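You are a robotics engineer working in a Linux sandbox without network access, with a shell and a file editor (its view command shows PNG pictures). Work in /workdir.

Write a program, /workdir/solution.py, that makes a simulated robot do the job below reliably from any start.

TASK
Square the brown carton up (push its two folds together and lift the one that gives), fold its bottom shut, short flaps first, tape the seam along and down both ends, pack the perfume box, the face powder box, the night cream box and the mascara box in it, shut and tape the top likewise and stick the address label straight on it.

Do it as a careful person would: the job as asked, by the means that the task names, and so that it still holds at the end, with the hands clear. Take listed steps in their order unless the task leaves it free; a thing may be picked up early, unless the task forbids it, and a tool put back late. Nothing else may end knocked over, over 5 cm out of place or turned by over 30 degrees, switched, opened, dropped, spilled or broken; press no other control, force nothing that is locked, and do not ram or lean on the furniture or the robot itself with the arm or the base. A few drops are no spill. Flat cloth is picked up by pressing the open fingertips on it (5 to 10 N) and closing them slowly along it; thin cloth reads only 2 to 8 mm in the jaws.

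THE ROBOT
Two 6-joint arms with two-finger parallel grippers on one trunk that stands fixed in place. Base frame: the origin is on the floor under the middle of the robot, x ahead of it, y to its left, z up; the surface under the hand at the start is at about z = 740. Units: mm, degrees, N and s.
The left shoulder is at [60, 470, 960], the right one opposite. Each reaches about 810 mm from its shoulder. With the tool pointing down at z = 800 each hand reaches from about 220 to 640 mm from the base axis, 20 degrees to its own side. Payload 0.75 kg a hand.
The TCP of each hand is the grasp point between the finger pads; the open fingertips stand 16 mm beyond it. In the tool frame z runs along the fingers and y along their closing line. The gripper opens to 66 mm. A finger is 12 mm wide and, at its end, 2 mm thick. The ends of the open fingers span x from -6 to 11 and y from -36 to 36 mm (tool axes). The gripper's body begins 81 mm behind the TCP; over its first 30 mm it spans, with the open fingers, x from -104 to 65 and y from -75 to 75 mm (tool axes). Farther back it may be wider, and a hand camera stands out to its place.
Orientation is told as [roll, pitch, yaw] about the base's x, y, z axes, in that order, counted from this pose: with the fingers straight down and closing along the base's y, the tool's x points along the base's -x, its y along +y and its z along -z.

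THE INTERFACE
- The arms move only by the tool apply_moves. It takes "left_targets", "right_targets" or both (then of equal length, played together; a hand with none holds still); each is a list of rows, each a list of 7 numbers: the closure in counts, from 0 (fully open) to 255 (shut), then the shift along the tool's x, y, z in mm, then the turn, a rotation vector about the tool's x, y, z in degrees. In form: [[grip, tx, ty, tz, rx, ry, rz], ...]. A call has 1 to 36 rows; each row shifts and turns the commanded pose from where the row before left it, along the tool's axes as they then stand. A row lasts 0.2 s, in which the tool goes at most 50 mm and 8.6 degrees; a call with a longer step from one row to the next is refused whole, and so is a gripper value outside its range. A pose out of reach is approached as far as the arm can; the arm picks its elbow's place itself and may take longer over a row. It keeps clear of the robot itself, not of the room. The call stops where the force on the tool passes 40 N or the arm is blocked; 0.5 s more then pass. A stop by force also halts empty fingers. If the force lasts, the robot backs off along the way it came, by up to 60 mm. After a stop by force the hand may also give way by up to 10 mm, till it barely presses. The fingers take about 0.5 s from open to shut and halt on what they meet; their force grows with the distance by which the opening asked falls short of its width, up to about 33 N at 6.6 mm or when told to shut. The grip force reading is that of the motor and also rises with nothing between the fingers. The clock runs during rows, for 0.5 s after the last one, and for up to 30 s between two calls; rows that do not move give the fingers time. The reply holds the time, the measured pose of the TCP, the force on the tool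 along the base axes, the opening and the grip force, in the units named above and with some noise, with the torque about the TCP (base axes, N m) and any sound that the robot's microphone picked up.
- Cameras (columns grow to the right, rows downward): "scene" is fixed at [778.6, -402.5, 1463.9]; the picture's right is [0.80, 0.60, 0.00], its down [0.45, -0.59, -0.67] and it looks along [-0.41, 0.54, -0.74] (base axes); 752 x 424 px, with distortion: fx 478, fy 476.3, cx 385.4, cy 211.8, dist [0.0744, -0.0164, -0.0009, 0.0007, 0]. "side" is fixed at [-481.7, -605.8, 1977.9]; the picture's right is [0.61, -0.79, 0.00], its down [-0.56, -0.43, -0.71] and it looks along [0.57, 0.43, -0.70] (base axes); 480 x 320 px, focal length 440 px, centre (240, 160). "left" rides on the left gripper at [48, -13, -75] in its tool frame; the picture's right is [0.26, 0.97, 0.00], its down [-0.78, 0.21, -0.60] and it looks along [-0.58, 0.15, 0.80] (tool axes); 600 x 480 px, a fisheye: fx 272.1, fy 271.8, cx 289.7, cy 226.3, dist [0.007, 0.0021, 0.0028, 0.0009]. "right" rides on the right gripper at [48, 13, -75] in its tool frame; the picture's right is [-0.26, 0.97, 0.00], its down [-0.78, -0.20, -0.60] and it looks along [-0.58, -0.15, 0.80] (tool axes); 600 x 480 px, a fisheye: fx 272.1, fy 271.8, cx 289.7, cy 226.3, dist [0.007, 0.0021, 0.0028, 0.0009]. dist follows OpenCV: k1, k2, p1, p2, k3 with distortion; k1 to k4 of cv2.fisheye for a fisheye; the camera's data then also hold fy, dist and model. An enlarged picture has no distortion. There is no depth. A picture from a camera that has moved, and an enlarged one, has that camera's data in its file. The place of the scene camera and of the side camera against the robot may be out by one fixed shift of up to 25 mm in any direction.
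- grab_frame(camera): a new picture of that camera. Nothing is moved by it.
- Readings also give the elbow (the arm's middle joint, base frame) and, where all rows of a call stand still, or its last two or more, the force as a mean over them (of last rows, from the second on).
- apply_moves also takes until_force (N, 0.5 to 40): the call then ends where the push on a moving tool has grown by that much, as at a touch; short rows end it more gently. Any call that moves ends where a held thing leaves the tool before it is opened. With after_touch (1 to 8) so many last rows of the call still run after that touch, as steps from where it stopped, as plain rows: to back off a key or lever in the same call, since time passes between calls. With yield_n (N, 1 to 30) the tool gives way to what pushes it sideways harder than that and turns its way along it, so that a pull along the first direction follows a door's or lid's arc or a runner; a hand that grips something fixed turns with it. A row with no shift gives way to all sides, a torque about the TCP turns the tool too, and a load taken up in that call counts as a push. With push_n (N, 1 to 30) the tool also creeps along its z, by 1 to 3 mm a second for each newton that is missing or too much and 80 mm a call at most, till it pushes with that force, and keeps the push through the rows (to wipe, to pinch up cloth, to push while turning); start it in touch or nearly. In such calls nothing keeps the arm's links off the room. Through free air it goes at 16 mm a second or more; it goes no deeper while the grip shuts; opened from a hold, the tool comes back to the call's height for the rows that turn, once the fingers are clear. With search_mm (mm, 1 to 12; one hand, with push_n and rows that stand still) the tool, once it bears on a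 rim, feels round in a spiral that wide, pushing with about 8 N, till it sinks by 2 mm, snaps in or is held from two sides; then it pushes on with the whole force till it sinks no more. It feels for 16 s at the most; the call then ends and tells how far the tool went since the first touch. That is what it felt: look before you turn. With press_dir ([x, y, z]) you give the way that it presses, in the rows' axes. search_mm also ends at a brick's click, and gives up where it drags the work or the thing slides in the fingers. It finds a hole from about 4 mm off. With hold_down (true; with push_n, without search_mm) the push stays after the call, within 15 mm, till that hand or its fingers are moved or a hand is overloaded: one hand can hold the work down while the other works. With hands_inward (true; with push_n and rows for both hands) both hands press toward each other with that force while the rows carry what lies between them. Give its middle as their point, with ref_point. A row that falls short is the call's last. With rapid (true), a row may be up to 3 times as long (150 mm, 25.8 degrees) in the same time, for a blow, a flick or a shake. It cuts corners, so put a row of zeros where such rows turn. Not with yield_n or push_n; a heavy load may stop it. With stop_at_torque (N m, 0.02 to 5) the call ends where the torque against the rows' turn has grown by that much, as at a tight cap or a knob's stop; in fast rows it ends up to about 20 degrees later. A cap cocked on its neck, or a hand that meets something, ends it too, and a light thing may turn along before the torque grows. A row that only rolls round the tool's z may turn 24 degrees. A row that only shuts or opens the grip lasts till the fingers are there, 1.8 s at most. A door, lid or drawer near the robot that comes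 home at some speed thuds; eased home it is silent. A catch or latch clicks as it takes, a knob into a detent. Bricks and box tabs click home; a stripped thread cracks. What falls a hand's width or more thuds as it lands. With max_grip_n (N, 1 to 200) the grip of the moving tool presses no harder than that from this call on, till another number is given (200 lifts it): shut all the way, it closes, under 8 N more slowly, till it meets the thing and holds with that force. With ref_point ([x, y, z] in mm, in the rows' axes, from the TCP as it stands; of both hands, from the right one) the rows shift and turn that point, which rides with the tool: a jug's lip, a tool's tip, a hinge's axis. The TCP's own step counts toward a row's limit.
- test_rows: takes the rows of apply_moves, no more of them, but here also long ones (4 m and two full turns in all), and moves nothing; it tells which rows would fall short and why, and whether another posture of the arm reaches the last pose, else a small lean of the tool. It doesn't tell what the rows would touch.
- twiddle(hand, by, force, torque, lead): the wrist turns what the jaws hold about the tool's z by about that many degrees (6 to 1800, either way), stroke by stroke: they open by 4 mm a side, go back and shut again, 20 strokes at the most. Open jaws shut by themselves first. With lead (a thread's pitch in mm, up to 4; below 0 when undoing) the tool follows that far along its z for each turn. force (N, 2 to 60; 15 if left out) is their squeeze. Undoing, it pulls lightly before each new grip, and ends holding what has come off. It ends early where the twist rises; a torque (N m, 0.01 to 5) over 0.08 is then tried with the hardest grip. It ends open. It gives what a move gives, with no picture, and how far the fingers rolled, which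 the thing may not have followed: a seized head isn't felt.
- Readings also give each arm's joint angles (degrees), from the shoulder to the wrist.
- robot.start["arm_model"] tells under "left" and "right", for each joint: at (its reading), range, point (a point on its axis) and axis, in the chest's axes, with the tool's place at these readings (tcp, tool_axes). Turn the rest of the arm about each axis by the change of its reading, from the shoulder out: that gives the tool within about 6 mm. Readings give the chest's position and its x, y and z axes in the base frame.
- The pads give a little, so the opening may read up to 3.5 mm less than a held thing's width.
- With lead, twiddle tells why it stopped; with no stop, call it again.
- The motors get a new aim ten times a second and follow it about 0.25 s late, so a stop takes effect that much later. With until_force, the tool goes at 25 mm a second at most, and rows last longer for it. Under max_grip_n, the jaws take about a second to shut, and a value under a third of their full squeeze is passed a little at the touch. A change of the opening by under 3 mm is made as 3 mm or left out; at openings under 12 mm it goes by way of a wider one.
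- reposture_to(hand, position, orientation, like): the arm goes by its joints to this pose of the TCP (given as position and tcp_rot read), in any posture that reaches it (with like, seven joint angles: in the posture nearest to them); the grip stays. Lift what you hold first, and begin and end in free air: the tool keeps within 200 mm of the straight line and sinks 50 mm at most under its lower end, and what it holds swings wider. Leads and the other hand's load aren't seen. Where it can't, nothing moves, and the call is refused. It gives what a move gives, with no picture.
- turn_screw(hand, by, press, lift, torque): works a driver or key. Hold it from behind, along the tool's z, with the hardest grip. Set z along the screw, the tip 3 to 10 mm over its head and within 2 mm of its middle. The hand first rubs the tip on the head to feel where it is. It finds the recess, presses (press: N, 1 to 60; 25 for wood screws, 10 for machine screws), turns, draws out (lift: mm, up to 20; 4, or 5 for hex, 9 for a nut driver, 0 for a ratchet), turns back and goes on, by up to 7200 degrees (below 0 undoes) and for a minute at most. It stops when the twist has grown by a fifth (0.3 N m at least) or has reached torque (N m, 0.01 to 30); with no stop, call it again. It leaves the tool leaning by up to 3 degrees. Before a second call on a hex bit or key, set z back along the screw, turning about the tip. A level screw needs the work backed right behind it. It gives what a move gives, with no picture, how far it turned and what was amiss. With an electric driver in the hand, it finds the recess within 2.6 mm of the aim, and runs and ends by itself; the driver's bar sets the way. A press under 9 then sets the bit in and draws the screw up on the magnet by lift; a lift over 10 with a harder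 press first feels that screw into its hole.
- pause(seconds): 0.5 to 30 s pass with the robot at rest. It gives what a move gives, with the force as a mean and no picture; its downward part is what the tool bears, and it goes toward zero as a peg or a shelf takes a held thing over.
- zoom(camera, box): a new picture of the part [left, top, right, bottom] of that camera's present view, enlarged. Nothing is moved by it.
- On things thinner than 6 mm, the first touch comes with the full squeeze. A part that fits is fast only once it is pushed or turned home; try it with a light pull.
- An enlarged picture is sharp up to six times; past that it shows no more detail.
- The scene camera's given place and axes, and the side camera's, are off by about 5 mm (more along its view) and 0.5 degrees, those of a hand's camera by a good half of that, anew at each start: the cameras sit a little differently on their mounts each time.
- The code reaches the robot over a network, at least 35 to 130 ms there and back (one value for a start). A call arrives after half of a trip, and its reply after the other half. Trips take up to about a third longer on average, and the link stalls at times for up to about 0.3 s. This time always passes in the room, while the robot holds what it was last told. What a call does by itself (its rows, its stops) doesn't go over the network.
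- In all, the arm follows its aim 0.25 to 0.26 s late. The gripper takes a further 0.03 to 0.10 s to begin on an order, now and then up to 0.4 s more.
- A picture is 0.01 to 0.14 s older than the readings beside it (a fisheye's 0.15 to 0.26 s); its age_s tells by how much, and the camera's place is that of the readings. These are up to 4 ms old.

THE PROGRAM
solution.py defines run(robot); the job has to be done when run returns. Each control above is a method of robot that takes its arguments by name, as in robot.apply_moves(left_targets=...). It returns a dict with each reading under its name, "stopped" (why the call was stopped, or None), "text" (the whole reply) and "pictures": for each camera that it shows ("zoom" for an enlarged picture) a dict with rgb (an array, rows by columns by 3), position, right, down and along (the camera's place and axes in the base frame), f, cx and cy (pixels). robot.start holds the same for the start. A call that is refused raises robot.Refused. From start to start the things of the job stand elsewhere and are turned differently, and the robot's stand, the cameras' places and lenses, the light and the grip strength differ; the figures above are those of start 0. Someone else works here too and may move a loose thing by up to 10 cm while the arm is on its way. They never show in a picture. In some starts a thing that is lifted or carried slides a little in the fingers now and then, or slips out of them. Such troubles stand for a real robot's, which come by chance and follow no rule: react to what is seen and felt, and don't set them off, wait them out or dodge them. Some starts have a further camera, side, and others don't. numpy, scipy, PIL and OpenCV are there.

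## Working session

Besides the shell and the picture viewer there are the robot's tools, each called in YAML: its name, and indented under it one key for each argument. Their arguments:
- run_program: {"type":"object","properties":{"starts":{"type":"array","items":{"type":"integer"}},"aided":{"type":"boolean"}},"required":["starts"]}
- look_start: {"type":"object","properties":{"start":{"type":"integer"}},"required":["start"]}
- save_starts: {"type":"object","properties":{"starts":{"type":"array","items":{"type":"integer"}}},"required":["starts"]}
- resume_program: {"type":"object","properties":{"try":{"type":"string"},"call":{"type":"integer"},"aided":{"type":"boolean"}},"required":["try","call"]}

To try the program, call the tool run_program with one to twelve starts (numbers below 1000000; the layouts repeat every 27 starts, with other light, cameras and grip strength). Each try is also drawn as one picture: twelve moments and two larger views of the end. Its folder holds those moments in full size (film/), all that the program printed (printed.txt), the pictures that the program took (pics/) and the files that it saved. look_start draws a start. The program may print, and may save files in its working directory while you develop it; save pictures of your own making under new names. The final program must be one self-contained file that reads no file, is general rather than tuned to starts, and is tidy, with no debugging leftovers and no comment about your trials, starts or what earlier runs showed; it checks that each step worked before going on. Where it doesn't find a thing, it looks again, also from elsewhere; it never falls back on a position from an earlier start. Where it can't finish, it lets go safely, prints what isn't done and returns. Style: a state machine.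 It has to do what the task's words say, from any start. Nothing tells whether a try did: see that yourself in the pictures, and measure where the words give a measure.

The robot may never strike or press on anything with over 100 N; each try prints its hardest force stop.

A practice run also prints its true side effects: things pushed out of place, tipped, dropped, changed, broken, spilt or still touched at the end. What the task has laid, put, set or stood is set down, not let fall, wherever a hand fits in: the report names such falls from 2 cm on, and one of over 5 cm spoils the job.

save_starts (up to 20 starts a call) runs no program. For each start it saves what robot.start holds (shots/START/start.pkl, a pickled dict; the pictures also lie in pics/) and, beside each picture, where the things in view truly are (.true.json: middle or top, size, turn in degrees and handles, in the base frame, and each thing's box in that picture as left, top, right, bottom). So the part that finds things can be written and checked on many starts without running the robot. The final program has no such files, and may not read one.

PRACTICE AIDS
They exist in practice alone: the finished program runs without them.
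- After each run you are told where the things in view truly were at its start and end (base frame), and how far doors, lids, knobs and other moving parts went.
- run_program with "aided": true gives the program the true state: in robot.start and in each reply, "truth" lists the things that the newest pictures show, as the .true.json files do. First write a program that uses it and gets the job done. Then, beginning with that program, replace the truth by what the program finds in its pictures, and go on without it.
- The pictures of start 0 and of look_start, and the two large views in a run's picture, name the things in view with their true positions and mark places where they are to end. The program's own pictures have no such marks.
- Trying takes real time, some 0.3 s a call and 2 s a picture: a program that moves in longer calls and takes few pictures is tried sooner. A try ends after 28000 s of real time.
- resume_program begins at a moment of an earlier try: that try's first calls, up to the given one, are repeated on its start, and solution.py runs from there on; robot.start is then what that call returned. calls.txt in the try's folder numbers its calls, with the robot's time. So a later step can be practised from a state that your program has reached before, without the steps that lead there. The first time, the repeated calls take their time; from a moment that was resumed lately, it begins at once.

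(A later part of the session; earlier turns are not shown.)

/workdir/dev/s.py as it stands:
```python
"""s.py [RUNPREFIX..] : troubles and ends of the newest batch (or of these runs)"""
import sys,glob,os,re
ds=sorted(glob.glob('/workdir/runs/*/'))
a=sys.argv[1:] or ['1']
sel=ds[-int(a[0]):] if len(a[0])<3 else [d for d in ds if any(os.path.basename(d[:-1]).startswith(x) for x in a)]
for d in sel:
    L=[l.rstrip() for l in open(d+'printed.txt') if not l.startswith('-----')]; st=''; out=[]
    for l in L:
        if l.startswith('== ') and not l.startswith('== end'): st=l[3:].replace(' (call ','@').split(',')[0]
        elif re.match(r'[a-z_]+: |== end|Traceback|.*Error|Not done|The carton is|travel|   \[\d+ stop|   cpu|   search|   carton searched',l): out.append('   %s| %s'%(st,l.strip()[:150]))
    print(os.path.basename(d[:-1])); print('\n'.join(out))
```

run_program:
  starts: [27,28,29,31,39,45]
  aided: true

```text
start 27: the program ran to its end; ended at 985 s after 525 calls; force stops 0; side effects: pc carton left bottom is still touched; pc carton back bottom is still touched; pc gun is still touched; picture: runs/110_start27/film.png
truly, at the start (base frame, mm): perfume box middle [365.0, 334.0, 757.0], turned -5.0 degrees; brown carton inside top [348.0, 131.0, 813.0], turned -95.0 degrees; face powder box middle [420.0, -209.0, 752.0], turned 90.0 degrees; night cream box middle [508.0, 308.0, 758.0], turned 117.0 degrees; mascara box middle [332.0, -163.0, 751.0], turned 119.0 degrees; address label middle [498.0, -158.0, 815.0], turned -84.0 degrees; brown carton left wall middle [391.0, 157.0, 748.0], turned to 2.0 degrees (shut 90.0, open 0.0); brown carton left bottom flap middle [313.0, 165.0, 748.0], turned to 0.0 degrees (shut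 90.0, open 0.0); brown carton front bottom flap middle [307.0, 135.0, 742.0], turned to 0.0 degrees (shut 90.0, open 0.0); brown carton left top flap middle [468.0, 150.0, 748.0], turned to 0.0 degrees (shut 90.0, open 0.0); brown carton back bottom flap middle [294.0, -4.0, 751.0], turned to 0.0 degrees (shut 90.0, open 0.0); brown carton right bottom flap middle [295.0, -35.0, 744.0], turned to -0.0 degrees (shut 90.0, open 0.0); brown carton front top flap middle [469.0, 120.0, 742.0], turned to 0.0 degrees (shut 90.0, open 0.0); brown carton back wall middle [375.0, -12.0, 751.0], turned to 178.0 degrees (shut 90.0, open 0.0); brown carton right wall middle [372.0, -42.0, 744.0], turned to 2.0 degrees (shut 90.0, open 0.0); brown carton back top flap middle [456.0, -20.0, 751.0], turned to 0.0 degrees (shut 90.0, open 0.0)
truly, at the end (base frame, mm): brown carton middle [366.0, 112.0, 856.0], turned -179.0 degrees; perfume box middle [342.0, 393.0, 757.0], turned 75.0 degrees; face powder box middle [421.0, 601.0, 752.0], turned -149.0 degrees; night cream box middle [332.0, 573.0, 758.0], turned 161.0 degrees; mascara box middle [581.0, 319.0, 751.0], turned -107.0 degrees; address label middle [498.0, -158.0, 815.0], turned -84.0 degrees; brown carton left bottom flap middle [433.0, 43.0, 885.0], turned to 112.2 degrees (shut 90.0, open 0.0); brown carton left wall middle [466.0, 42.0, 856.0], turned to 87.2 degrees (shut 90.0, open 0.0); red tape gun middle [367.0, 372.0, 1084.0], turned 176.0 degrees; brown carton front bottom flap middle [366.0, 115.0, 938.0], turned to -4.9 degrees (shut 90.0, open 0.0); brown carton left top flap middle [466.0, 42.0, 779.0], turned to -0.0 degrees (shut 90.0, open 0.0); brown carton back bottom flap middle [361.0, 0.0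, 920.0], turned to 59.7 degrees (shut 90.0, open 0.0); brown carton back wall middle [362.0, -31.0, 856.0], turned to 92.8 degrees (shut 90.0, open 0.0); brown carton front top flap middle [366.0, 112.0, 775.0], turned to 0.2 degrees (shut 90.0, open 0.0); brown carton right bottom flap middle [298.0, 38.0, 899.0], turned to 88.8 degrees (shut 90.0, open 0.0); brown carton back top flap middle [362.0, -32.0, 775.0], turned to -0.6 degrees (shut 90.0, open 0.0)
truly, parts that move: brown carton left wall turns from 90 (shut) to 0 (open) degrees: 2 at the start, 2 to 135 on the way, 87.2 at the end; brown carton left bottom flap turns from 90 (shut) to 0 (open) degrees: 0 at the start, 0 to 112.2 on the way, 112.2 at the end; brown carton front bottom flap turns from 90 (shut) to 0 (open) degrees: 0 at the start, -4.9 to 1.8 on the way, -4.9 at the end; brown carton left top flap turns from 90 (shut) to 0 (open) degrees: 0 at the start, 0 to 0 on the way, -0 at the end; brown carton back bottom flap turns from 90 (shut) to 0 (open) degrees: 0 at the start, -1.5 to 59.7 on the way, 59.7 at the end; brown carton right bottom flap turns from 90 (shut) to 0 (open) degrees: -0 at the start, -2.5 to 96.4 on the way, 88.8 at the end; brown carton front top flap turns from 90 (shut) to 0 (open) degrees: 0 at the start, -2.8 to 1.5 on the way, 0.2 at the end; brown carton back wall turns from 90 (shut) to 0 (open) degrees: 178 at the start, 45 to 178 on the way, 92.8 at the end
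. 101.] [ -1.  25. 121.  -0.  34.  -6.] 10
== take_gun (call 508, 962 s)
   enter left 0 [ -1.   9. 117.  -0.  54.  -6.] [-12.   8. 110.  82. 105. 101.] 9
   gun [ 3.6 -6.8  0.9] 0.98
== start_tape (call 523, 984 s)
start_tape: the left arm has no posture for its way
  T  [365.  41. 856.] hd -0.2 up -1.00 bb=60 bw=93 fb=-5 ft=0 lb=112 lt=0 lw=87 rb=89
== end at back_off (call 525, 985 s) 7 to do
---------------------------------------------------------------------------------------------------------------------------------------------------------------------------------------------------------------------------------------------------------------------------------------------------------------------------------------------------------------------------------------------------------------------------------------------------------------------------------------------------------------------------------------------------------------------------------------------------------------------------------------------------------------------------------------------------------------------------------------------------------------------------------------------------------------------------------------------------------------------------------------------------------------------------------------------------------------------------------------------------------------------------------------------------------------------------------------------------------------------------------------------------------------------------------------------------------------------------------------------------------------------------------------------------------------------------------------------------------------------------------------------------------------------------------------------------------------------------------------------------------------------------------------------------------------------------------------------------------------------------------------------------------------------------------------------------------------------------------------------------------------------------------------------------------------------------------------------------------------------------------------------------------------------------------------------------------------------------------------------------------------------------------------------------------------------------------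---------------------------------------------------------------------------------------------------

start 28: the program ran to its end; ended at 2707 s after 1578 calls; force stops 1, the hardest at 47 N; side effects: none; picture: runs/110_start28/film.png
truly, at the start (base frame, mm): perfume box middle [323.0, 280.0, 757.0], turned 13.0 degrees; brown carton inside top [355.0, 105.0, 813.0], turned -90.0 degrees; face powder box middle [459.0, -317.0, 752.0], turned -10.0 degrees; night cream box middle [473.0, 291.0, 758.0], turned 164.0 degrees; mascara box middle [359.0, -225.0, 751.0], turned 175.0 degrees; address label middle [513.0, -240.0, 815.0], turned -90.0 degrees; brown carton left wall middle [395.0, 135.0, 748.0], turned to 2.0 degrees (shut 90.0, open 0.0); brown carton left bottom flap middle [318.0, 135.0, 748.0], turned to 0.0 degrees (shut 90.0, open 0.0); brown carton left top flap middle [472.0, 135.0, 748.0], turned to 0.0 degrees (shut 90.0, open 0.0); brown carton front bottom flap middle [314.0, 105.0, 742.0], turned to 0.0 degrees (shut 90.0, open 0.0); brown carton front top flap middle [476.0, 105.0, 742.0], turned to 0.0 degrees (shut 90.0, open 0.0); brown carton back wall middle [395.0, -35.0, 751.0], turned to 178.0 degrees (shut 90.0, open 0.0); brown carton back bottom flap middle [314.0, -35.0, 751.0], turned to 0.0 degrees (shut 90.0, open 0.0); brown carton right bottom flap middle [318.0, -65.0, 744.0], turned to -0.0 degrees (shut 90.0, open 0.0); brown carton back top flap middle [476.0, -35.0, 751.0], turned to 0.0 degrees (shut 90.0, open 0.0); red tape gun middle [424.0, 410.0, 769.0], turned 0.0 degrees
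truly, at the end (base frame, mm): brown carton middle [362.0, 172.0, 787.0], turned 28.0 degrees; address label middle [412.0, 76.0, 835.0], turned -62.0 degrees; pink sponge pack middle [405.0, -410.0, 785.0], turned -90.0 degrees; purple sponge pack middle [305.0, -410.0, 785.0], turned -90.0 degrees; red tape gun middle [446.0, 398.0, 769.0], turned 3.0 degrees; orange sponge pack middle [505.0, -410.0, 785.0], turned -90.0 degrees; hook rack sign middle [345.0, -625.0, 766.0], turned -90.0 degrees; hook rack base middle [465.0, -625.0, 751.0], turned -90.0 degrees; notched bar middle [280.0, -625.0, 749.0], turned -90.0 degrees; brown carton front top flap middle [379.0, 140.0, 833.0], turned to 90.2 degrees (shut 90.0, open 0.0)
truly, parts that move: brown carton left wall turns from 90 (shut) to 0 (open) degrees: 2 at the start, 2 to 135 on the way, 89.6 at the end; brown carton left bottom flap turns from 90 (shut) to 0 (open) degrees: 0 at the start, 0 to 94.8 on the way, 89.7 at the end; brown carton left top flap turns from 90 (shut) to 0 (open) degrees: 0 at the start, 0 to 96.7 on the way, 89.9 at the end; brown carton front bottom flap turns from 90 (shut) to 0 (open) degrees: 0 at the start, -1.5 to 90.3 on the way, 90 at the end; brown carton front top flap turns from 90 (shut) to 0 (open) degrees: 0 at the start, -84.4 to 90.3 on the way, 90.2 at the end; brown carton back wall turns from 90 (shut) to 0 (open) degrees: 178 at the start, 45 to 178 on the way, 90.4 at the end; brown carton back bottom flap turns from 90 (shut) to 0 (open) degrees: 0 at the start, -1.5 to 90.3 on the way, 90 at the end; brown carton right bottom flap turns from 90 (shut) to 0 (open) degrees: -0 at the start, -1.2 to 97.8 on the way, 89.7 at the end
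 [41. 47. 58. 14. 81. 66.] 134
== press_label (call 1547, 2655 s)
== check_label (call 1559, 2669 s)
   label on lid [-0.5 -1.2  0.4] 0.99
  L end w 6.5 ('in tool', array([ 66.6, 544.4, 288.9]), 'on carton', array([  0.2, -34. ,  47.6]), 'yaw -89.6', 'tilt', 0, [60.0, 40.0, 0.0], [835.0, 836.0]) dev [1. 0. 0.] [3.9 1.  2.1]
== finish (call 1577, 2706 s)
== end at done (call 1578, 2707 s) 0 to do
---------------------------------------------------------------------------------------------------------------------------------------------------------------------------------------------------------------------------------------------------------------------------------------------------------------------------------------------------------------------------------------------------------------------------------------------------------------------------------------------------------------------------------------------------------------------------------------------------------------------------------------------------------------------------------------------------------------------------------------------------------------------------------------------------------------------------------------------------------------------------------------------------------------------------------------------------------------------------------------------------------------------------------------------------------------------------------------------------------------------------------------------------------------------------------------------------------------------------------------------------------------------------------------------------------------------------------------------------------------------------------------------------------------------------------------------------------------------------------------------------------------------------------------------------------------------------------------------------------------------------------------------------------------------------------------------------------------------------------------------------------------------------------------------------------------------------------------------------------------------------------------------------------------------------------------------------------------------------------------------------------------------------------------------------------------------------------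---------------------------------------------------------------------------------------------------

start 29: the program ran to its end; ended at 208 s after 119 calls; force stops 0; side effects: none; picture: runs/110_start29/film.png
truly, at the start (base frame, mm): brown carton middle [434.0, 125.0, 742.0], turned -100.0 degrees; perfume box middle [342.0, 317.0, 757.0], turned 47.0 degrees; brown carton inside top [395.0, 132.0, 813.0], turned -100.0 degrees; face powder box middle [624.0, -58.0, 752.0], turned 172.0 degrees; night cream box middle [563.0, 313.0, 758.0], turned 47.0 degrees; mascara box middle [396.0, -236.0, 751.0], turned 101.0 degrees; address label middle [538.0, -243.0, 815.0], turned -85.0 degrees; brown carton back bottom flap middle [330.0, 1.0, 751.0], turned to 0.0 degrees (shut 90.0, open 0.0); brown carton back wall middle [410.0, -13.0, 751.0], turned to 178.0 degrees (shut 90.0, open 0.0); brown carton back top flap middle [490.0, -27.0, 751.0], turned to 0.0 degrees (shut 90.0, open 0.0); brown carton left bottom flap middle [363.0, 168.0, 748.0], turned to 0.0 degrees (shut 90.0, open 0.0); brown carton front bottom flap middle [354.0, 139.0, 742.0], turned to 0.0 degrees (shut 90.0, open 0.0); brown carton left wall middle [440.0, 154.0, 748.0], turned to 2.0 degrees (shut 90.0, open 0.0); purple sponge pack middle [355.0, -360.0, 785.0], turned -90.0 degrees; brown carton front top flap middle [514.0, 111.0, 742.0], turned to 0.0 degrees (shut 90.0, open 0.0); brown carton left top flap middle [516.0, 141.0, 748.0], turned to 0.0 degrees (shut 90.0, open 0.0)
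truly, at the end (base frame, mm): brown carton middle [434.0, 125.0, 742.0], turned -100.0 degrees; perfume box middle [342.0, 317.0, 757.0], turned 47.0 degrees; brown carton inside top [395.0, 132.0, 813.0], turned -100.0 degrees; face powder box middle [624.0, -58.0, 752.0], turned 172.0 degrees; night cream box middle [318.0, 480.0, 758.0], turned 94.0 degrees; mascara box middle [396.0, -236.0, 751.0], turned 101.0 degrees; address label middle [538.0, -243.0, 815.0], turned -85.0 degrees; purple sponge pack middle [355.0, -360.0, 785.0], turned -90.0 degrees; hook rack sign middle [395.0, -575.0, 766.0], turned -90.0 degrees; pink sponge pack middle [455.0, -360.0, 785.0], turned -90.0 degrees; red tape gun middle [514.0, 476.0, 769.0], turned 9.0 degrees; notched bar middle [330.0, -575.0, 749.0], turned -90.0 degrees; orange sponge pack middle [555.0, -360.0, 785.0], turned -90.0 degrees; hook rack base middle [515.0, -575.0, 751.0], turned -90.0 degrees
truly, parts that move: brown carton back bottom flap turns from 90 (shut) to 0 (open) degrees: 0 at the start, 0 to 0 on the way, 0 at the end; brown carton back wall turns from 90 (shut) to 0 (open) degrees: 178 at the start, 178 to 178 on the way, 178 at the end; brown carton back top flap turns from 90 (shut) to 0 (open) degrees: 0 at the start, 0 to 0 on the way, 0 at the end; brown carton left bottom flap turns from 90 (shut) to 0 (open) degrees: 0 at the start, 0 to 0 on the way, 0 at the end; brown carton front bottom flap turns from 90 (shut) to 0 (open) degrees: 0 at the start, 0 to 0 on the way, 0 at the end; brown carton left wall turns from 90 (shut) to 0 (open) degrees: 2 at the start, 2 to 2 on the way, 2 at the end; brown carton front top flap turns from 90 (shut) to 0 (open) degrees: 0 at the start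, 0 to 0 on the way, 0 at the end; brown carton left top flap turns from 90 (shut) to 0 (open) degrees: 0 at the start, 0 to 0 on the way, 0 at the end
clear: the right arm has no posture for its way
  T  [0. 0. 0.] hd 0.0 up 1.00 
== back_off (call 111, 203 s)
== clear (call 112, 204 s)
clear: the right arm has no posture for its way
  T  [0. 0. 0.] hd 0.0 up 1.00 
== back_off (call 115, 205 s)
== clear (call 116, 207 s)
clear: the right arm has no posture for its way
  T  [0. 0. 0.] hd 0.0 up 1.00 
== end at back_off (call 119, 208 s) 8 to do
-------------------------------------------------------------------------------------------------------------------------------------------------------------------------------------------------------------------------------------------------------------------------------------------------------------------------------------------------------------------------------------------------------------------------------------------------------------------------------------------------------------------------------------------------------------------------------------------------------------------------------------------------------------------------------------------------------------------------------------------------------------------------------------------------------------------------------------------------------------------------------------------------------------------------------------------------------------------------------------------------------------------------------------------------------------------------------------------------------------------------------------------------------------------------------------------------------------------------------------------------------------------------------------------------------------------------------------------------------------------------------------------------------------------------------------------------------------------------------------------------------------------------------------------------------------------------------------------------------------------------------------------------------------------------------------------------------------------------------------------------------------------------------------------------------------------------------------------------------------------------------------------------------------------------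-----------------------------------------------------------------------------------------------------------------------------------------------------------------------------------------------------------------------------------------------------------

start 31: the program ran to its end; ended at 917 s after 436 calls; force stops 0; side effects: none; picture: runs/110_start31/film.png
truly, at the start (base frame, mm): perfume box middle [358.0, 291.0, 757.0], turned -156.0 degrees; brown carton inside top [301.0, 117.0, 813.0], turned -88.0 degrees; face powder box middle [517.0, -293.0, 752.0], turned -156.0 degrees; night cream box middle [558.0, 190.0, 758.0], turned 104.0 degrees; mascara box middle [417.0, -221.0, 751.0], turned -9.0 degrees; address label middle [500.0, -143.0, 815.0], turned -95.0 degrees; brown carton right wall middle [346.0, -52.0, 744.0], turned to 2.0 degrees (shut 90.0, open 0.0); brown carton back wall middle [345.0, -21.0, 751.0], turned to 178.0 degrees (shut 90.0, open 0.0); brown carton right bottom flap middle [269.0, -54.0, 744.0], turned to -0.0 degrees (shut 90.0, open 0.0); brown carton back bottom flap middle [264.0, -24.0, 751.0], turned to 0.0 degrees (shut 90.0, open 0.0); brown carton right top flap middle [424.0, -49.0, 744.0], turned to -0.0 degrees (shut 90.0, open 0.0); brown carton back top flap middle [427.0, -18.0, 751.0], turned to 0.0 degrees (shut 90.0, open 0.0); brown carton left bottom flap middle [262.0, 146.0, 748.0], turned to 0.0 degrees (shut 90.0, open 0.0); brown carton front bottom flap middle [259.0, 116.0, 742.0], turned to 0.0 degrees (shut 90.0, open 0.0); brown carton left wall middle [339.0, 149.0, 748.0], turned to 2.0 degrees (shut 90.0, open 0.0); label feeder middle [563.0, -149.0, 777.0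], turned -95.0 degrees
truly, at the end (base frame, mm): perfume box middle [341.0, 527.0, 757.0], turned -79.0 degrees; brown carton inside top [404.0, 168.0, 813.0], turned -100.0 degrees; face powder box middle [611.0, 471.0, 752.0], turned 40.0 degrees; night cream box middle [326.0, 347.0, 758.0], turned 105.0 degrees; mascara box middle [598.0, 556.0, 751.0], turned 57.0 degrees; address label middle [500.0, -143.0, 815.0], turned -95.0 degrees; pink sponge pack middle [405.0, -410.0, 785.0], turned -90.0 degrees; red tape gun middle [449.0, 452.0, 769.0], turned -5.0 degrees; purple sponge pack middle [305.0, -410.0, 785.0], turned -90.0 degrees; orange sponge pack middle [505.0, -410.0, 785.0], turned -90.0 degrees; hook rack sign middle [345.0, -625.0, 766.0], turned -90.0 degrees; hook rack base middle [465.0, -625.0, 751.0], turned -90.0 degrees; notched bar middle [280.0, -625.0, 749.0], turned -90.0 degrees
truly, parts that move: brown carton right wall turns from 90 (shut) to 0 (open) degrees: 2 at the start, 2 to 2 on the way, 2 at the end; brown carton back wall turns from 90 (shut) to 0 (open) degrees: 178 at the start, 178 to 178 on the way, 178 at the end; brown carton right bottom flap turns from 90 (shut) to 0 (open) degrees: -0 at the start, -0 to 0.5 on the way, 0.5 at the end; brown carton back bottom flap turns from 90 (shut) to 0 (open) degrees: 0 at the start, -0.1 to 0.4 on the way, -0.1 at the end; brown carton right top flap turns from 90 (shut) to 0 (open) degrees: -0 at the start, -0 to -0 on the way, -0 at the end; brown carton back top flap turns from 90 (shut) to 0 (open) degrees: 0 at the start, -2.2 to 0 on the way, -0.6 at the end; brown carton left bottom flap turns from 90 (shut) to 0 (open) degrees: 0 at the start, 0 to 0.4 on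 the way, 0.4 at the end; brown carton front bottom flap turns from 90 (shut) to 0 (open) degrees: 0 at the start, 0 to 0.4 on the way, 0 at the end
, 10.2]))
== drag (call 411, 868 s)
   carton [432.8  90.7 -10. ] 0.98 [0.3 0.4 0.2]
drag: the flat carton does not follow the fingers
  T  [0. 0. 0.] hd 0.0 up 1.00 
== back_off (call 424, 896 s)
== drag (call 425, 897 s)
   carton [432.6  90.7 -10. ] 0.95 [0.3 0.5 0.2]
drag: the flat carton does not follow the fingers
  T  [0. 0. 0.] hd 0.0 up 1.00 
== end at back_off (call 436, 917 s) 8 to do
----------------------------------------------------------------------------------------------------------------------------------------------------------------------------------------------------------------------------------------------------------------------------------------------------------------------------------------------------------------------------------------------------------------------------------------------------------------------------------------------------------------------------------------------------------------------------------------------------------------------------------------------------------------------------------------------------------------------------------------------------------------------------------------------------------------------------------------------------------------------------------------------------------------------------------------------------------------------------------------------------------------------------------------------------------------------------------------------------------------------------------------------------------------------------------------------------------------------------------------------------------------------------------------------------------------------------------------------------------------------------------------------------------------------------------------------------------------------------------------------------------------------------------------------------------------------------------------------------------------------------------------------------------------------------------------------------------------------------------------------------------------------------------------------------------------------------------------------------------------------------------------------------------------------------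--------------------------------------------------------------------------------------------------------------------------------------------------------------------------------------------------------------------------------------------------------

start 39: the program ran to its end; ended at 1706 s after 914 calls; force stops 0; side effects: pc carton back top is still touched; pc carton front top is still touched; pc gun is still touched; picture: runs/110_start39/film.png
truly, at the start (base frame, mm): brown carton middle [395.0, 105.0, 742.0], turned -90.0 degrees; perfume box middle [305.0, 270.0, 757.0], turned -90.0 degrees; brown carton inside top [355.0, 105.0, 813.0], turned -90.0 degrees; face powder box middle [562.0, -62.0, 752.0], turned -126.0 degrees; night cream box middle [405.0, 298.0, 758.0], turned -77.0 degrees; mascara box middle [415.0, -295.0, 751.0], turned -61.0 degrees; address label middle [513.0, -240.0, 815.0], turned -90.0 degrees; brown carton left wall middle [395.0, 135.0, 748.0], turned to 2.0 degrees (shut 90.0, open 0.0); brown carton left bottom flap middle [318.0, 135.0, 748.0], turned to 0.0 degrees (shut 90.0, open 0.0); brown carton back bottom flap middle [314.0, -35.0, 751.0], turned to 0.0 degrees (shut 90.0, open 0.0); brown carton right bottom flap middle [318.0, -65.0, 744.0], turned to -0.0 degrees (shut 90.0, open 0.0); brown carton left top flap middle [472.0, 135.0, 748.0], turned to 0.0 degrees (shut 90.0, open 0.0); brown carton front bottom flap middle [314.0, 105.0, 742.0], turned to 0.0 degrees (shut 90.0, open 0.0); brown carton back wall middle [395.0, -35.0, 751.0], turned to 178.0 degrees (shut 90.0, open 0.0); brown carton front top flap middle [476.0, 105.0, 742.0], turned to 0.0 degrees (shut 90.0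, open 0.0); brown carton back top flap middle [476.0, -35.0, 751.0], turned to 0.0 degrees (shut 90.0, open 0.0)
truly, at the end (base frame, mm): brown carton middle [364.0, 172.0, 787.0], turned 24.0 degrees; address label middle [513.0, -240.0, 815.0], turned -90.0 degrees; brown carton right top flap middle [454.0, 133.0, 829.0], turned to 90.0 degrees (shut 90.0, open 0.0); brown carton back top flap middle [408.0, 73.0, 833.0], turned to 90.3 degrees (shut 90.0, open 0.0); brown carton front top flap middle [378.0, 139.0, 833.0], turned to 90.3 degrees (shut 90.0, open 0.0); red tape gun middle [345.0, 349.0, 1086.0], turned -161.0 degrees; brown carton right wall middle [486.0, 147.0, 787.0], turned to 89.5 degrees (shut 90.0, open 0.0); brown carton back wall middle [423.0, 41.0, 787.0], turned to 90.5 degrees (shut 90.0, open 0.0); brown carton left top flap middle [333.0, 80.0, 829.0], turned to 90.0 degrees (shut 90.0, open 0.0); brown carton front bottom flap middle [378.0, 139.0, 742.0], turned to 90.0 degrees (shut 90.0, open 0.0); brown carton left wall middle [300.0, 65.0, 787.0], turned to 89.5 degrees (shut 90.0, open 0.0); carton leaflet middle [744.0, 15.0, 873.0], turned -90.0 degrees; label feeder middle [576.0, -240.0, 777.0], turned -90.0 degrees
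truly, parts that move: brown carton left wall turns from 90 (shut) to 0 (open) degrees: 2 at the start, 2 to 135 on the way, 89.5 at the end; brown carton left bottom flap turns from 90 (shut) to 0 (open) degrees: 0 at the start, 0 to 91.5 on the way, 89.7 at the end; brown carton back bottom flap turns from 90 (shut) to 0 (open) degrees: 0 at the start, -1.5 to 90.3 on the way, 90 at the end; brown carton right bottom flap turns from 90 (shut) to 0 (open) degrees: -0 at the start, -0.4 to 98.9 on the way, 89.7 at the end; brown carton left top flap turns from 90 (shut) to 0 (open) degrees: 0 at the start, -0.5 to 98.3 on the way, 90 at the end; brown carton front bottom flap turns from 90 (shut) to 0 (open) degrees: 0 at the start, -1.5 to 90.3 on the way, 90 at the end; brown carton back wall turns from 90 (shut) to 0 (open) degrees: 178 at the start, 45 to 178 on the way, 90.5 at the end; brown carton front top flap turns from 90 (shut) to 0 (open) degrees: 0 at the start, -85.6 to 90.3 on the way, 90.3 at the end
ter left 0 [ 15.   7. 120.   0.  53.  22.] [-15.  -2. 122.  86.  97.  99.] 35
   gun [ 0.6 -4.8 -0.4] 0.98
== start_tape (call 912, 1704 s)
   enter left 0 [ 57.  -4. 130. 152.  33.  32.] [ 12.  35.  88. 105.  60.  81.] -8
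start_tape: no room for the left hand
  T  [393. 107. 787.] hd 24.0 up 1.00 bt=90 bw=90 fb=90 ft=90 lt=90 lw=90 rb=90 rt=90 rw=90
== end at back_off (call 914, 1705 s) 2 to do
------------------------------------------------------------------------------------------------------------------------------------------------------------------------------------------------------------------------------------------------------------------------------------------------------------------------------------------------------------------------------------------------------------------------------------------------------------------------------------------------------------------------------------------------------------------------------------------------------------------------------------------------------------------------------------------------------------------------------------------------------------------------------------------------------------------------------------------------------------------------------------------------------------------------------------------------------------------------------------------------------------------------------------------------------------------------------------------------------------------------------------------------------------------------------------------------------------------------------------------------------------------------------------------------------------------------------------------------------------------------------------------------------------------------------------------------------------------------------------------------------------------------------------------------------------------------------------------------------------------------------------------------------------------------------------------------------------------------------------------------------------------------------------------------------------------------------------------------------------------------------------------------------------------------------------------------------------------------------------------------------------------------------------------------------------------------------------------------------------------------------------------------------------------------------------

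start 45: the program ran to its end; ended at 2042 s after 1147 calls; force stops 0; side effects: none; picture: runs/110_start45/film.png
truly, at the start (base frame, mm): perfume box middle [455.0, 372.0, 757.0], turned 66.0 degrees; brown carton inside top [379.0, 134.0, 813.0], turned -79.0 degrees; face powder box middle [382.0, -171.0, 752.0], turned 24.0 degrees; night cream box middle [571.0, 349.0, 758.0], turned 135.0 degrees; mascara box middle [516.0, -190.0, 751.0], turned 128.0 degrees; address label middle [594.0, -150.0, 815.0], turned -98.0 degrees; brown carton back bottom flap middle [363.0, -11.0, 751.0], turned to 0.0 degrees (shut 90.0, open 0.0); brown carton right bottom flap middle [373.0, -40.0, 744.0], turned to -0.0 degrees (shut 90.0, open 0.0); brown carton back wall middle [443.0, 4.0, 751.0], turned to 178.0 degrees (shut 90.0, open 0.0); brown carton right wall middle [449.0, -26.0, 744.0], turned to 2.0 degrees (shut 90.0, open 0.0); brown carton right top flap middle [525.0, -11.0, 744.0], turned to -0.0 degrees (shut 90.0, open 0.0); brown carton back top flap middle [523.0, 19.0, 751.0], turned to 0.0 degrees (shut 90.0, open 0.0); brown carton front bottom flap middle [338.0, 127.0, 742.0], turned to 0.0 degrees (shut 90.0, open 0.0); brown carton left bottom flap middle [336.0, 157.0, 748.0], turned to 0.0 degrees (shut 90.0, open 0.0); purple sponge pack middle [405.0, -310.0, 785.0], turned -90.0 degrees; brown carton left wall middle [412.0, 171.0, 748.0], turned to 2.0 degrees (shut 90.0, open 0.0)
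truly, at the end (base frame, mm): brown carton middle [339.0, 196.0, 787.0], turned 28.0 degrees; address label middle [388.0, 99.0, 835.0], turned -64.0 degrees; hook rack sign middle [445.0, -525.0, 766.0], turned -90.0 degrees; notched bar middle [380.0, -525.0, 749.0], turned -90.0 degrees; purple sponge pack middle [405.0, -310.0, 785.0], turned -90.0 degrees; pink sponge pack middle [505.0, -310.0, 785.0], turned -90.0 degrees; brown carton front top flap middle [355.0, 164.0, 833.0], turned to 90.1 degrees (shut 90.0, open 0.0); hook rack base middle [565.0, -525.0, 751.0], turned -90.0 degrees; brown carton right top flap middle [430.0, 163.0, 829.0], turned to 89.8 degrees (shut 90.0, open 0.0); red tape gun middle [594.0, 521.0, 769.0], turned 2.0 degrees; saddle hook middle [456.0, -725.0, 771.0], turned -90.0 degrees; orange sponge pack middle [605.0, -310.0, 785.0], turned -90.0 degrees
truly, parts that move: brown carton back bottom flap turns from 90 (shut) to 0 (open) degrees: 0 at the start, -1.7 to 90.3 on the way, 90 at the end; brown carton right bottom flap turns from 90 (shut) to 0 (open) degrees: -0 at the start, -0.7 to 94.8 on the way, 89.7 at the end; brown carton back wall turns from 90 (shut) to 0 (open) degrees: 178 at the start, 45 to 178 on the way, 89.8 at the end; brown carton right wall turns from 90 (shut) to 0 (open) degrees: 2 at the start, 2 to 135 on the way, 90.2 at the end; brown carton right top flap turns from 90 (shut) to 0 (open) degrees: -0 at the start, -0.3 to 93.4 on the way, 89.8 at the end; brown carton back top flap turns from 90 (shut) to 0 (open) degrees: 0 at the start, -64.9 to 90.3 on the way, 90.2 at the end; brown carton front bottom flap turns from 90 (shut) to 0 (open) degrees: 0 at the start, -1.5 to 90.3 on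 the way, 90 at the end; brown carton left bottom flap turns from 90 (shut) to 0 (open) degrees: 0 at the start, 0 to 94.4 on the way, 89.7 at the end
1. 38. 75. 15. 73. 64.] 192
== press_label (call 1117, 1993 s)
== check_label (call 1129, 2007 s)
   label on lid [-0.2 -1.6 -1.3] 0.97
  L end w 6.2 ('in tool', array([ 78.4, 565.8, 282. ]), 'on carton', array([  5.4, -42.2,  47.6]), 'yaw -92.0', 'tilt', 0, [60.0, 40.0, 0.0], [835.0, 835.0]) dev [-1.  3. -0.] [3.9 0.5 2. ]
== finish (call 1146, 2041 s)
== end at done (call 1147, 2042 s) 0 to do
--------------------------------------------------------------------------------------------------------------------------------------------------------------------------------------------------------------------------------------------------------------------------------------------------------------------------------------------------------------------------------------------------------------------------------------------------------------------------------------------------------------------------------------------------------------------------------------------------------------------------------------------------------------------------------------------------------------------------------------------------------------------------------------------------------------------------------------------------------------------------------------------------------------------------------------------------------------------------------------------------------------------------------------------------------------------------------------------------------------------------------------------------------------------------------------------------------------------------------------------------------------------------------------------------------------------------------------------------------------------------------------------------------------------------------------------------------------------------------------------------------------------------------------------------------------------------------------------------------------------------------------------------------------------------------------------------------------------------------------------------------------------------------------------------------------------------------------------------------------------------------------------------------------------------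----------------------------------------------------------------------------------------------------------------------------------------------------------------------------------------------------------------------------------------------------------
```

```bash
cd /workdir; python3 dev/s.py 110; grep -m3 best runs/110_start27/printed.txt
```

```text
110_start27
   shut_lid@435| carton searched [358.4  37.6   0.9  87.   90.2  90.   90.   90. ] 0.8 [0.5 0.4 0.3 0.5 3.  3.  3.  3. ]
   start_tape@471| start_tape: the left arm has no posture for its way
   start_tape@496| start_tape: the left arm has no posture for its way
   start_tape@523| start_tape: the left arm has no posture for its way
   start_tape@523| == end at back_off (call 525, 985 s) 7 to do
110_start28
   clear@89| [105 stop: stopped in row 8 (left hand): the held thing left the tool; the comman]
   clear@89| travel left stopped in row 8 (left hand): the held thing left the tool; the commanded pose is now the measured one [-14.3  10.1 129.8   1.   41.2  -4.
   clear@89| [109 stop: stopped in row 1 (left hand): the force on the tool passed its limit a]
   clear@89| clear: stopped in row 1 (left hand): the force on the tool passed its limit at 47 N (the readings are from after the stop); the commanded pose is now 
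   clear@116| search night cream box None 0.0
   clear@116| search night cream box [339.6 524.4   1.3] 0.9625292740046838
   run_tape@575| cpu 18
   check_tape@673| check_tape: the tape does not run all the way
   pack@964| pack: the perfume box is not in the left hand
   pack@996| search perfume box [336.1 233.5 179.1] 0.24074074074074073
   pack@996| search perfume box [327.7 213.5 104.5] 0.9377162629757786
   put_gun_back@1465| travel left the left arm is not where it was sent [  2.8  30.6 102.9 -21.  -26.9 -45.9] [  4.1  26.6 103.8 -20.2 -27.  -43.7]
   finish@1577| == end at done (call 1578, 2707 s) 0 to do
110_start29
   clear@107| clear: the right arm has no posture for its way
   clear@112| clear: the right arm has no posture for its way
   clear@116| clear: the right arm has no posture for its way
   clear@116| == end at back_off (call 119, 208 s) 8 to do
110_start31
   clear@104| [114 stop: stopped in row 4 (left hand): the held thing left the tool; the comman]
   clear@104| clear: stopped in row 4 (left hand): the held thing left the tool; the commanded pose is now the measured one
   drag@411| drag: the flat carton does not follow the fingers
   drag@425| drag: the flat carton does not follow the fingers
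   drag@425| == end at back_off (call 436, 917 s) 8 to do
110_start39
   set_upright@567| carton searched [398.1  79.4  18.8  92.2  -2.2   0.8   2.1  -1.1] 0.69 [0.3 0.4 0.3 0.8 0.8 2.1 0.8 1.4]
   start_tape@862| start_tape: no room for the left hand
   start_tape@887| start_tape: no room for the left hand
   start_tape@912| start_tape: no room for the left hand
   start_tape@912| == end at back_off (call 914, 1705 s) 2 to do
110_start45
   tip_over@568| travel left the left arm is not where it was sent [   2.    25.4  167.4  126.9  107.7 -140.1] [  -1.4   27.1  170.   132.   118.  -135.1]
   shut_lid@853| shut_lid: no free way for the right arm
   put_gun_back@1027| travel left it found no way there; nothing moved [ -0.3   2.2 118.4 -25.1 -16.  -35.1] [19.2 -9.1 95.7 38.3 57.1 98.7]
   put_gun_back@1027| travel left it found no way there; nothing moved [ -0.2   2.2 118.3 -24.5 -15.2 -36.3] [ -1.5 -13.4 109.   23.6  27.6  22.1]
   finish@1146| == end at done (call 1147, 2042 s) 0 to do
   best [395. 105.  24.] [80. 19. 17. 22. 16.] feeder
   best [450. 105. -10.] [95. 13. 11. 15.] deck
   best [400.   0.   0.] [ 30. 110.   5.] feeder
```

```bash
cd /workdir; cat > dev/sl.sh <<'E'
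#!/bin/bash
# sl.sh RUN FROMCALL TOCALL [grep -v pattern] : the printout between two calls
cd /workdir; awk -v a=$2 -v b=$3 '/^== /{match($0,/call [0-9]+/); n=substr($0,RSTART+5,RLENGTH-5)+0} n>=a&&n<b' runs/$1/printed.txt | grep -v "^----" | grep -v "${4:-^ *enter}" | tr -s ' ' | sed 's/\. / /g; s/\.\]/]/g; s/\[ /[/g' | cut -c1-${W:-150}
E
chmod +x dev/sl.sh; dev/sl.sh 110_start27 340 456
```

```text
== fold_short_flaps (call 354, 684 s)
 carton [396.8 104.6 27.2 84 0.3 13 -2 10 ] 0.91 [0.4 0.2 0.2 0.3 0.9 0.6 0.8 0.8]
 true-seen [6.5 3.4 1.6] [-1.2 1 -2.4] fb=-1 lb=11 lw=83
 R short moved [2 4 0] [0 -0 2] bb=-2 fb=-2 lb=92 lw=87 rb=86 l [2 2 1] F[1 -1 -2] w66.0 r [1 1 4] F[1 2 -0] w0.0
== hold_short_flaps (call 382, 740 s)
 edges [nan 11.2]
 edges [-31.8 24.2]
 edges [-24.2 31.8]
 edges [-24.2 31.5]
 edges [-25.8 29.8]
 R R off moved [-3 4 0] [0 -0 1] bb=-2 fb=-2 lb=94 lw=87 rb=95 l [-1 1 -3] F[-0 1 4] w66.0 r [0 -0 -2] F[4 6 -2] w0.0
 edges [-29.5 30 ]
 carton [389.2 104.7 26.9 87.4 -0.8 90.1 -1.7 90 ] 0.83 [0.5 0.4 0.3 0.6 0.8 3 1.2 3 ]
 true-seen [3.8 1.2 0.2] [-0 0 -1.4] bb=-2 bt=0 bw=93 fb=-2 ft=1 lb=95 lw=87 rb=95 rw=87
== trap_short_flaps (call 415, 788 s)
 flap 2.4
 R right 38 moved [2 1 1] [-0 -0 -2] bb=34 fb=-2 lb=95 lw=87 rb=95 l [-2 2 -3] F[-0 0 5] w66.0 r [0 -1 3] F[-1 -3 1] w2.6
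 flap 2.6
== fold_long_flaps (call 424, 806 s)
 R left 90 moved [25 -51 2] [-1 0 -9] bb=39 fb=2 lb=83 lw=88 rb=88 l [16 14 -8] F[4 15 10] w0.0 r [20 -38 4] F[-5 -14 3] w2.4
 R R out moved [-70 -18 13] [-11 4 -39] bb=34 fb=0 lb=81 lw=87 rb=88 l [-2 7 -11] F[-1 3 2] w0.0 r [2 -9 -2] F[5 4 -1] w19.7
== shut_lid (call 435, 833 s)
 R held moved [-68 -8 0] [0 -0 -27] bb=58 fb=-5 lb=108 lw=87 rb=89 l [-0 2 -2] F[1 -0 -2] w0.0 r [4 -14 -10] F[5 0 18] w66.0
 carton [423.2 75 26.7 87.4 90 90 90 90 ] 0.02 [9.5 6.5 4.1 3 3 3 3 3 ]
 carton searched [358.4 37.6 0.9 87 90.2 90 90 90 ] 0.8 [0.5 0.4 0.3 0.5 3 3 3 3 ]
 true-seen [6.3 3.6 0.3] [0.2 -0.1 -1.4] bb=59 bt=-1 bw=93 fb=-5 ft=0 lb=110 lt=0 lw=87 rb=89
```

```bash
cd /workdir; dev/sl.sh 110_start31 200 412 "enter\|^== " | cut -c1-150 | sed 's/array//g' | head -24
```

```text
 carton [344.8 47.7 1.9] 0.99 [0.2 0.4 0.2]
 stroke [344.8 47.7 1.9] [430 95 1.9] (([9.5, 9 , 4.2]), ([-2.8, 0.4, 3.7])) (([-8.1, 7 , 3.5]), ([-8.4, -5.2, 9.1]))
 carton [425.1 91.6 -7.2] 0.98 [0.3 0.5 0.2]
 stroke [425.1 91.6 -7.2] [450 90 -5] (([3.5, 2.3, 2.6]), ([-7.1, 4.2, 8.6])) (([-8.1, 2.5, 4.3]), ([-9.1, -2.2, 9.6]))
 carton [440.6 87 -13 ] 0.99 [0.3 0.4 0.2]
 stroke [440.6 87 -13 ] [430 95 -5] (([0.9, 1.9, 2.4]), ([7.7, -2.7, 6.3])) (([-1.9, 1.3, 4.2]), ([-6.9, -7.3, 8.5]))
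 carton [434.5 88.9 -10.9] 0.98 [0.3 0.4 0.2]
 stroke [434.5 88.9 -10.9] [450 90 -5] (([1.7, 2.7, 2.9]), ([-6.9, 5.1, 13.6])) (([-10.2, 7.1, 4.4]), ([-9.2, -2.9, 10.2]))
 carton [439.8 89.7 -12.7] 0.95 [0.3 0.5 0.2]
 stroke [439.8 89.7 -12.7] [430 95 -5] (([1 , 1.8, 3.4]), ([6.9, -1.7, 4 ])) (([-0 , 1.7, 3.7]), ([-3.2, 4.5, 10.3]))
 carton [435.9 89.7 -11.2] 0.95 [0.3 0.5 0.2]
 stroke [435.9 89.7 -11.2] [430 95 -5] (([1.5, 2.9, 2.4]), ([7.6, -2.4, 5.1])) (([-0.4, 3.2, 4.1]), ([-10.1, -8.2, 13.2]))
 carton [435 91.2 -10.8] 0.96 [0.3 0.4 0.2]
 stroke [435 91.2 -10.8] [450 90 -5] (([4 , 4.1, 2.6]), ([-7.9, 9.1, 14.1])) (([-12 , 9.5, 4.2]), ([-8.7, -4 , 10.2]))
 carton [442.5 90.1 -13.6] 0.95 [0.3 0.5 0.2]
 stroke [442.5 90.1 -13.6] [430 95 -5] (([-1.2, -0.8, 3 ]), ([6 , -1.5, 3.2])) (([2 , 0.6, 4 ]), ([0.3, 5.6, 8 ]))
 carton [437.2 90.5 -11.7] 0.98 [0.3 0.4 0.2]
 stroke [437.2 90.5 -11.7] [430 95 -5] (([1.8, 0.4, 6.1]), ([7.5, -2.1, 5.3])) (([-1.8, 1.4, 2 ]), ([-9.2, -6.1, 14.5]))
 carton [437 90.8 -11.5] 0.97 [0.3 0.5 0.2]
 stroke [437 90.8 -11.5] [430 95 -5] (([0.7, -0.1, 4.1]), ([6.6, -1.7, 4.6])) (([-0.2, 4.1, 3.5]), ([-4.9, 0.2, 12.2]))
 carton [436 90.2 -11.2] 0.96 [0.3 0.4 0.2]
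 stroke [436 90.2 -11.2] [430 95 -5] (([2.4, -0.4, 4.1]), ([6.3, -1.1, 5.5])) (([0.7, 1.4, 3 ]), ([-11.6, -7.5, 14.6]))
 carton [436.5 90.8 -11.1] 0.98 [0.3 0.4 0.2]
 stroke [436.5 90.8 -11.1] [430 95 -5] (([4.1, 2.2, 2.6]), ([8 , -2.4, 6.5])) (([1.4, 1.1, 4.2]), ([-6.4, -0.6, 10.2]))
```

```bash
cd /workdir; grep -h "R left 90\|R held\|R R out" runs/110_start{28,39,45}/printed.txt | tr -s ' ' | sed 's/\. / /g; s/\.\]/]/g; s/\[ /[/g; s/F\[[^]]*\]//g; s/ w[0-9.]*//g; s/moved//' | sort -s -k2,2 | cut -c1-120; grep -h edges runs/110_start{28,39,45}/printed.txt | tr -s ' ' | sed 's/edges//' | tr -d '\n'
```

```text
 R R out  [-1 0 0] [0 0 -2] bb=28 fb=90 lb=90 lw=90 rb=90 l [2 -2 -0]  r [-2 3 1] 
 R R out  [0 6 -0] [-0 0 3] bt=24 ft=90 lt=90 lw=90 rt=90 l [1 -2 -1]  r [-1 1 4] 
 R R out  [-4 -7 0] [0 0 -6] bb=27 fb=90 lb=90 lw=88 rb=90 l [-0 -0 -1]  r [-2 2 -7] 
 R R out  [-2 -1 -0] [-0 0 0] bt=23 ft=90 lt=90 lw=90 rt=90 l [-0 -2 -2]  r [-1 1 -10] 
 R R out  [4 -4 0] [0 0 -3] bb=28 fb=90 lb=90 lw=90 rb=90 l [4 -2 -2]  r [-2 5 0] 
 R R out  [1 -6 -0] [-0 0 -0] bt=24 ft=90 lt=90 lw=90 rt=90 l [3 0 -2]  r [-4 -1 -8] 
 R held  [-0 1 0] [-0 -0 -2] bb=90 fb=90 lb=90 lw=90 rb=90 l [-0 -0 -1]  r [1 1 2] 
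 R held  [-1 3 0] [-0 0 1] bb=90 fb=90 lb=90 rb=90 l [3 -1 -1]  r [1 -0 2] 
 R held  [1 6 -0] [-0 0 3] bt=90 ft=90 lt=90 rt=90 l [-0 -1 1]  r [5 -1 1] 
 R held  [-3 -5 0] [0 -0 -6] bb=90 fb=90 lb=90 lw=88 rb=90 l [1 0 -1]  r [0 1 2] 
 R held  [-1 -1 -0] [-0 -0 0] bt=90 ft=90 lt=90 rt=90 l [1 -0 0]  r [1 2 2] 
 R held  [4 -2 0] [-0 -0 -3] bb=90 fb=90 lb=90 lw=90 rb=90 l [1 -2 3]  r [-0 1 1] 
 R held  [8 -7 -0] [0 -0 0] bt=90 ft=90 lt=90 lw=90 rt=90 l [2 1 -3]  r [2 1 1] 
 R left 90  [1 -1 2] [-1 0 -2] bb=35 fb=90 lb=90 lw=90 rb=90 l [3 -2 1]  r [2 -1 3] 
 R left 90  [-4 10 0] [-0 0 2] bt=36 ft=90 lt=90 lw=90 rt=90 l [1 -1 -0]  r [-5 3 -1] 
 R left 90  [4 -12 0] [0 0 -5] bb=35 fb=90 lb=90 lw=90 rb=90 l [1 1 -1]  r [7 -7 2] 
 R left 90  [-1 3 1] [-1 0 0] bt=34 ft=90 lt=90 lw=90 rt=90 l [0 -1 -1]  r [1 4 4] 
 R left 90  [8 -8 1] [0 -0 -2] bb=36 fb=90 lb=90 lw=90 rb=90 l [4 -2 -1]  r [2 -5 -3] 
 R left 90  [-3 1 -0] [-0 0 0] bt=36 ft=90 lt=90 lw=90 rt=90 l [4 1 -1]  r [-5 7 2] 
  [ nan 12.5]  [-25.8 30.2]  [-30. 30.2]  [ nan 12.8]  [-24.5 31.5]  [-25. 31.]  [-29.2 31. ]  [ nan 13.2]  [-33.5 20.2]  [-27. 28.8]  [-32. 28.8]  [-41.2 14.2]  [-26.2 29.8]  [-30. 30.8]  [ nan 11.2]  [-29.5 27.2]  [-25.2 31. ]  [-27.8 32. ]  [ nan 10.8]  [-26.8 30. ]  [-28.5 31.8]
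```

```bash
cd /workdir; cat dev/offjob.py | head -30
```

```text
"""offline job from a recorded survey: job=offjob('073_start6')"""
exec(open('/workdir/dev/ol.py').read())
def offjob(run):
    S,A=shots(run,'survey')
    class RB: start=pickle.load(open('/workdir/shots/%d/start.pkl'%(int(run.split('start')[1])%27),'rb'))
    j=Job(RB)
    for a in j.rig.arms: a.offset,a.skew=A[a.name].offset,A[a.name].skew; a.q_goal=PARK.copy()
    for s in S: s.place()
    j.flat=vec(list(map(float,[l for l in open('/workdir/runs/%s/printed.txt'%run) if l.startswith('flat')][0].split('[')[1].split(']')[0].split())))
    j.sights=S; j.room.blocks.update(things=None,poster=None); j.find_things(); return j
def topview(j,extra=()):
    P=level((150,-500),(650,1250),2.,TABLE+10); im=np.full(P.shape[:2]+(3,),200,np.uint8); im[P[...,0]<j.plan.edge]=120
    for n,b in j.room.blocks.items():
        if n!='table': im[(b.distance(P.reshape(-1,3))<0).reshape(P.shape[:2])]={'carton':(90,150,200),'gun':(0,0,200),'feeder':(40,40,40),'clutter':(0,120,0)}.get(n,(200,0,200))
    px=lambda p:tuple(np.int32((vec(p[:2])-(150,-500))/2)[::-1].tolist())
    for b in j.plan.busy:
        if b[2]-b[3]<TABLE+45: cv2.circle(im,px(b),0,(255,0,0),-1)
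    for x,(a,b) in [(j.plan.station,(100,70)),(j.plan.square,(116,170))]+list(extra): cv2.polylines(im,[np.int32([px(lying(x)@(u*a,v*b,0)) for u,v in((1,1),(1,-1),(-1,-1),(-1,1))])],True,(0,255,255),1)
    return im[::-1,::-1].copy()
```

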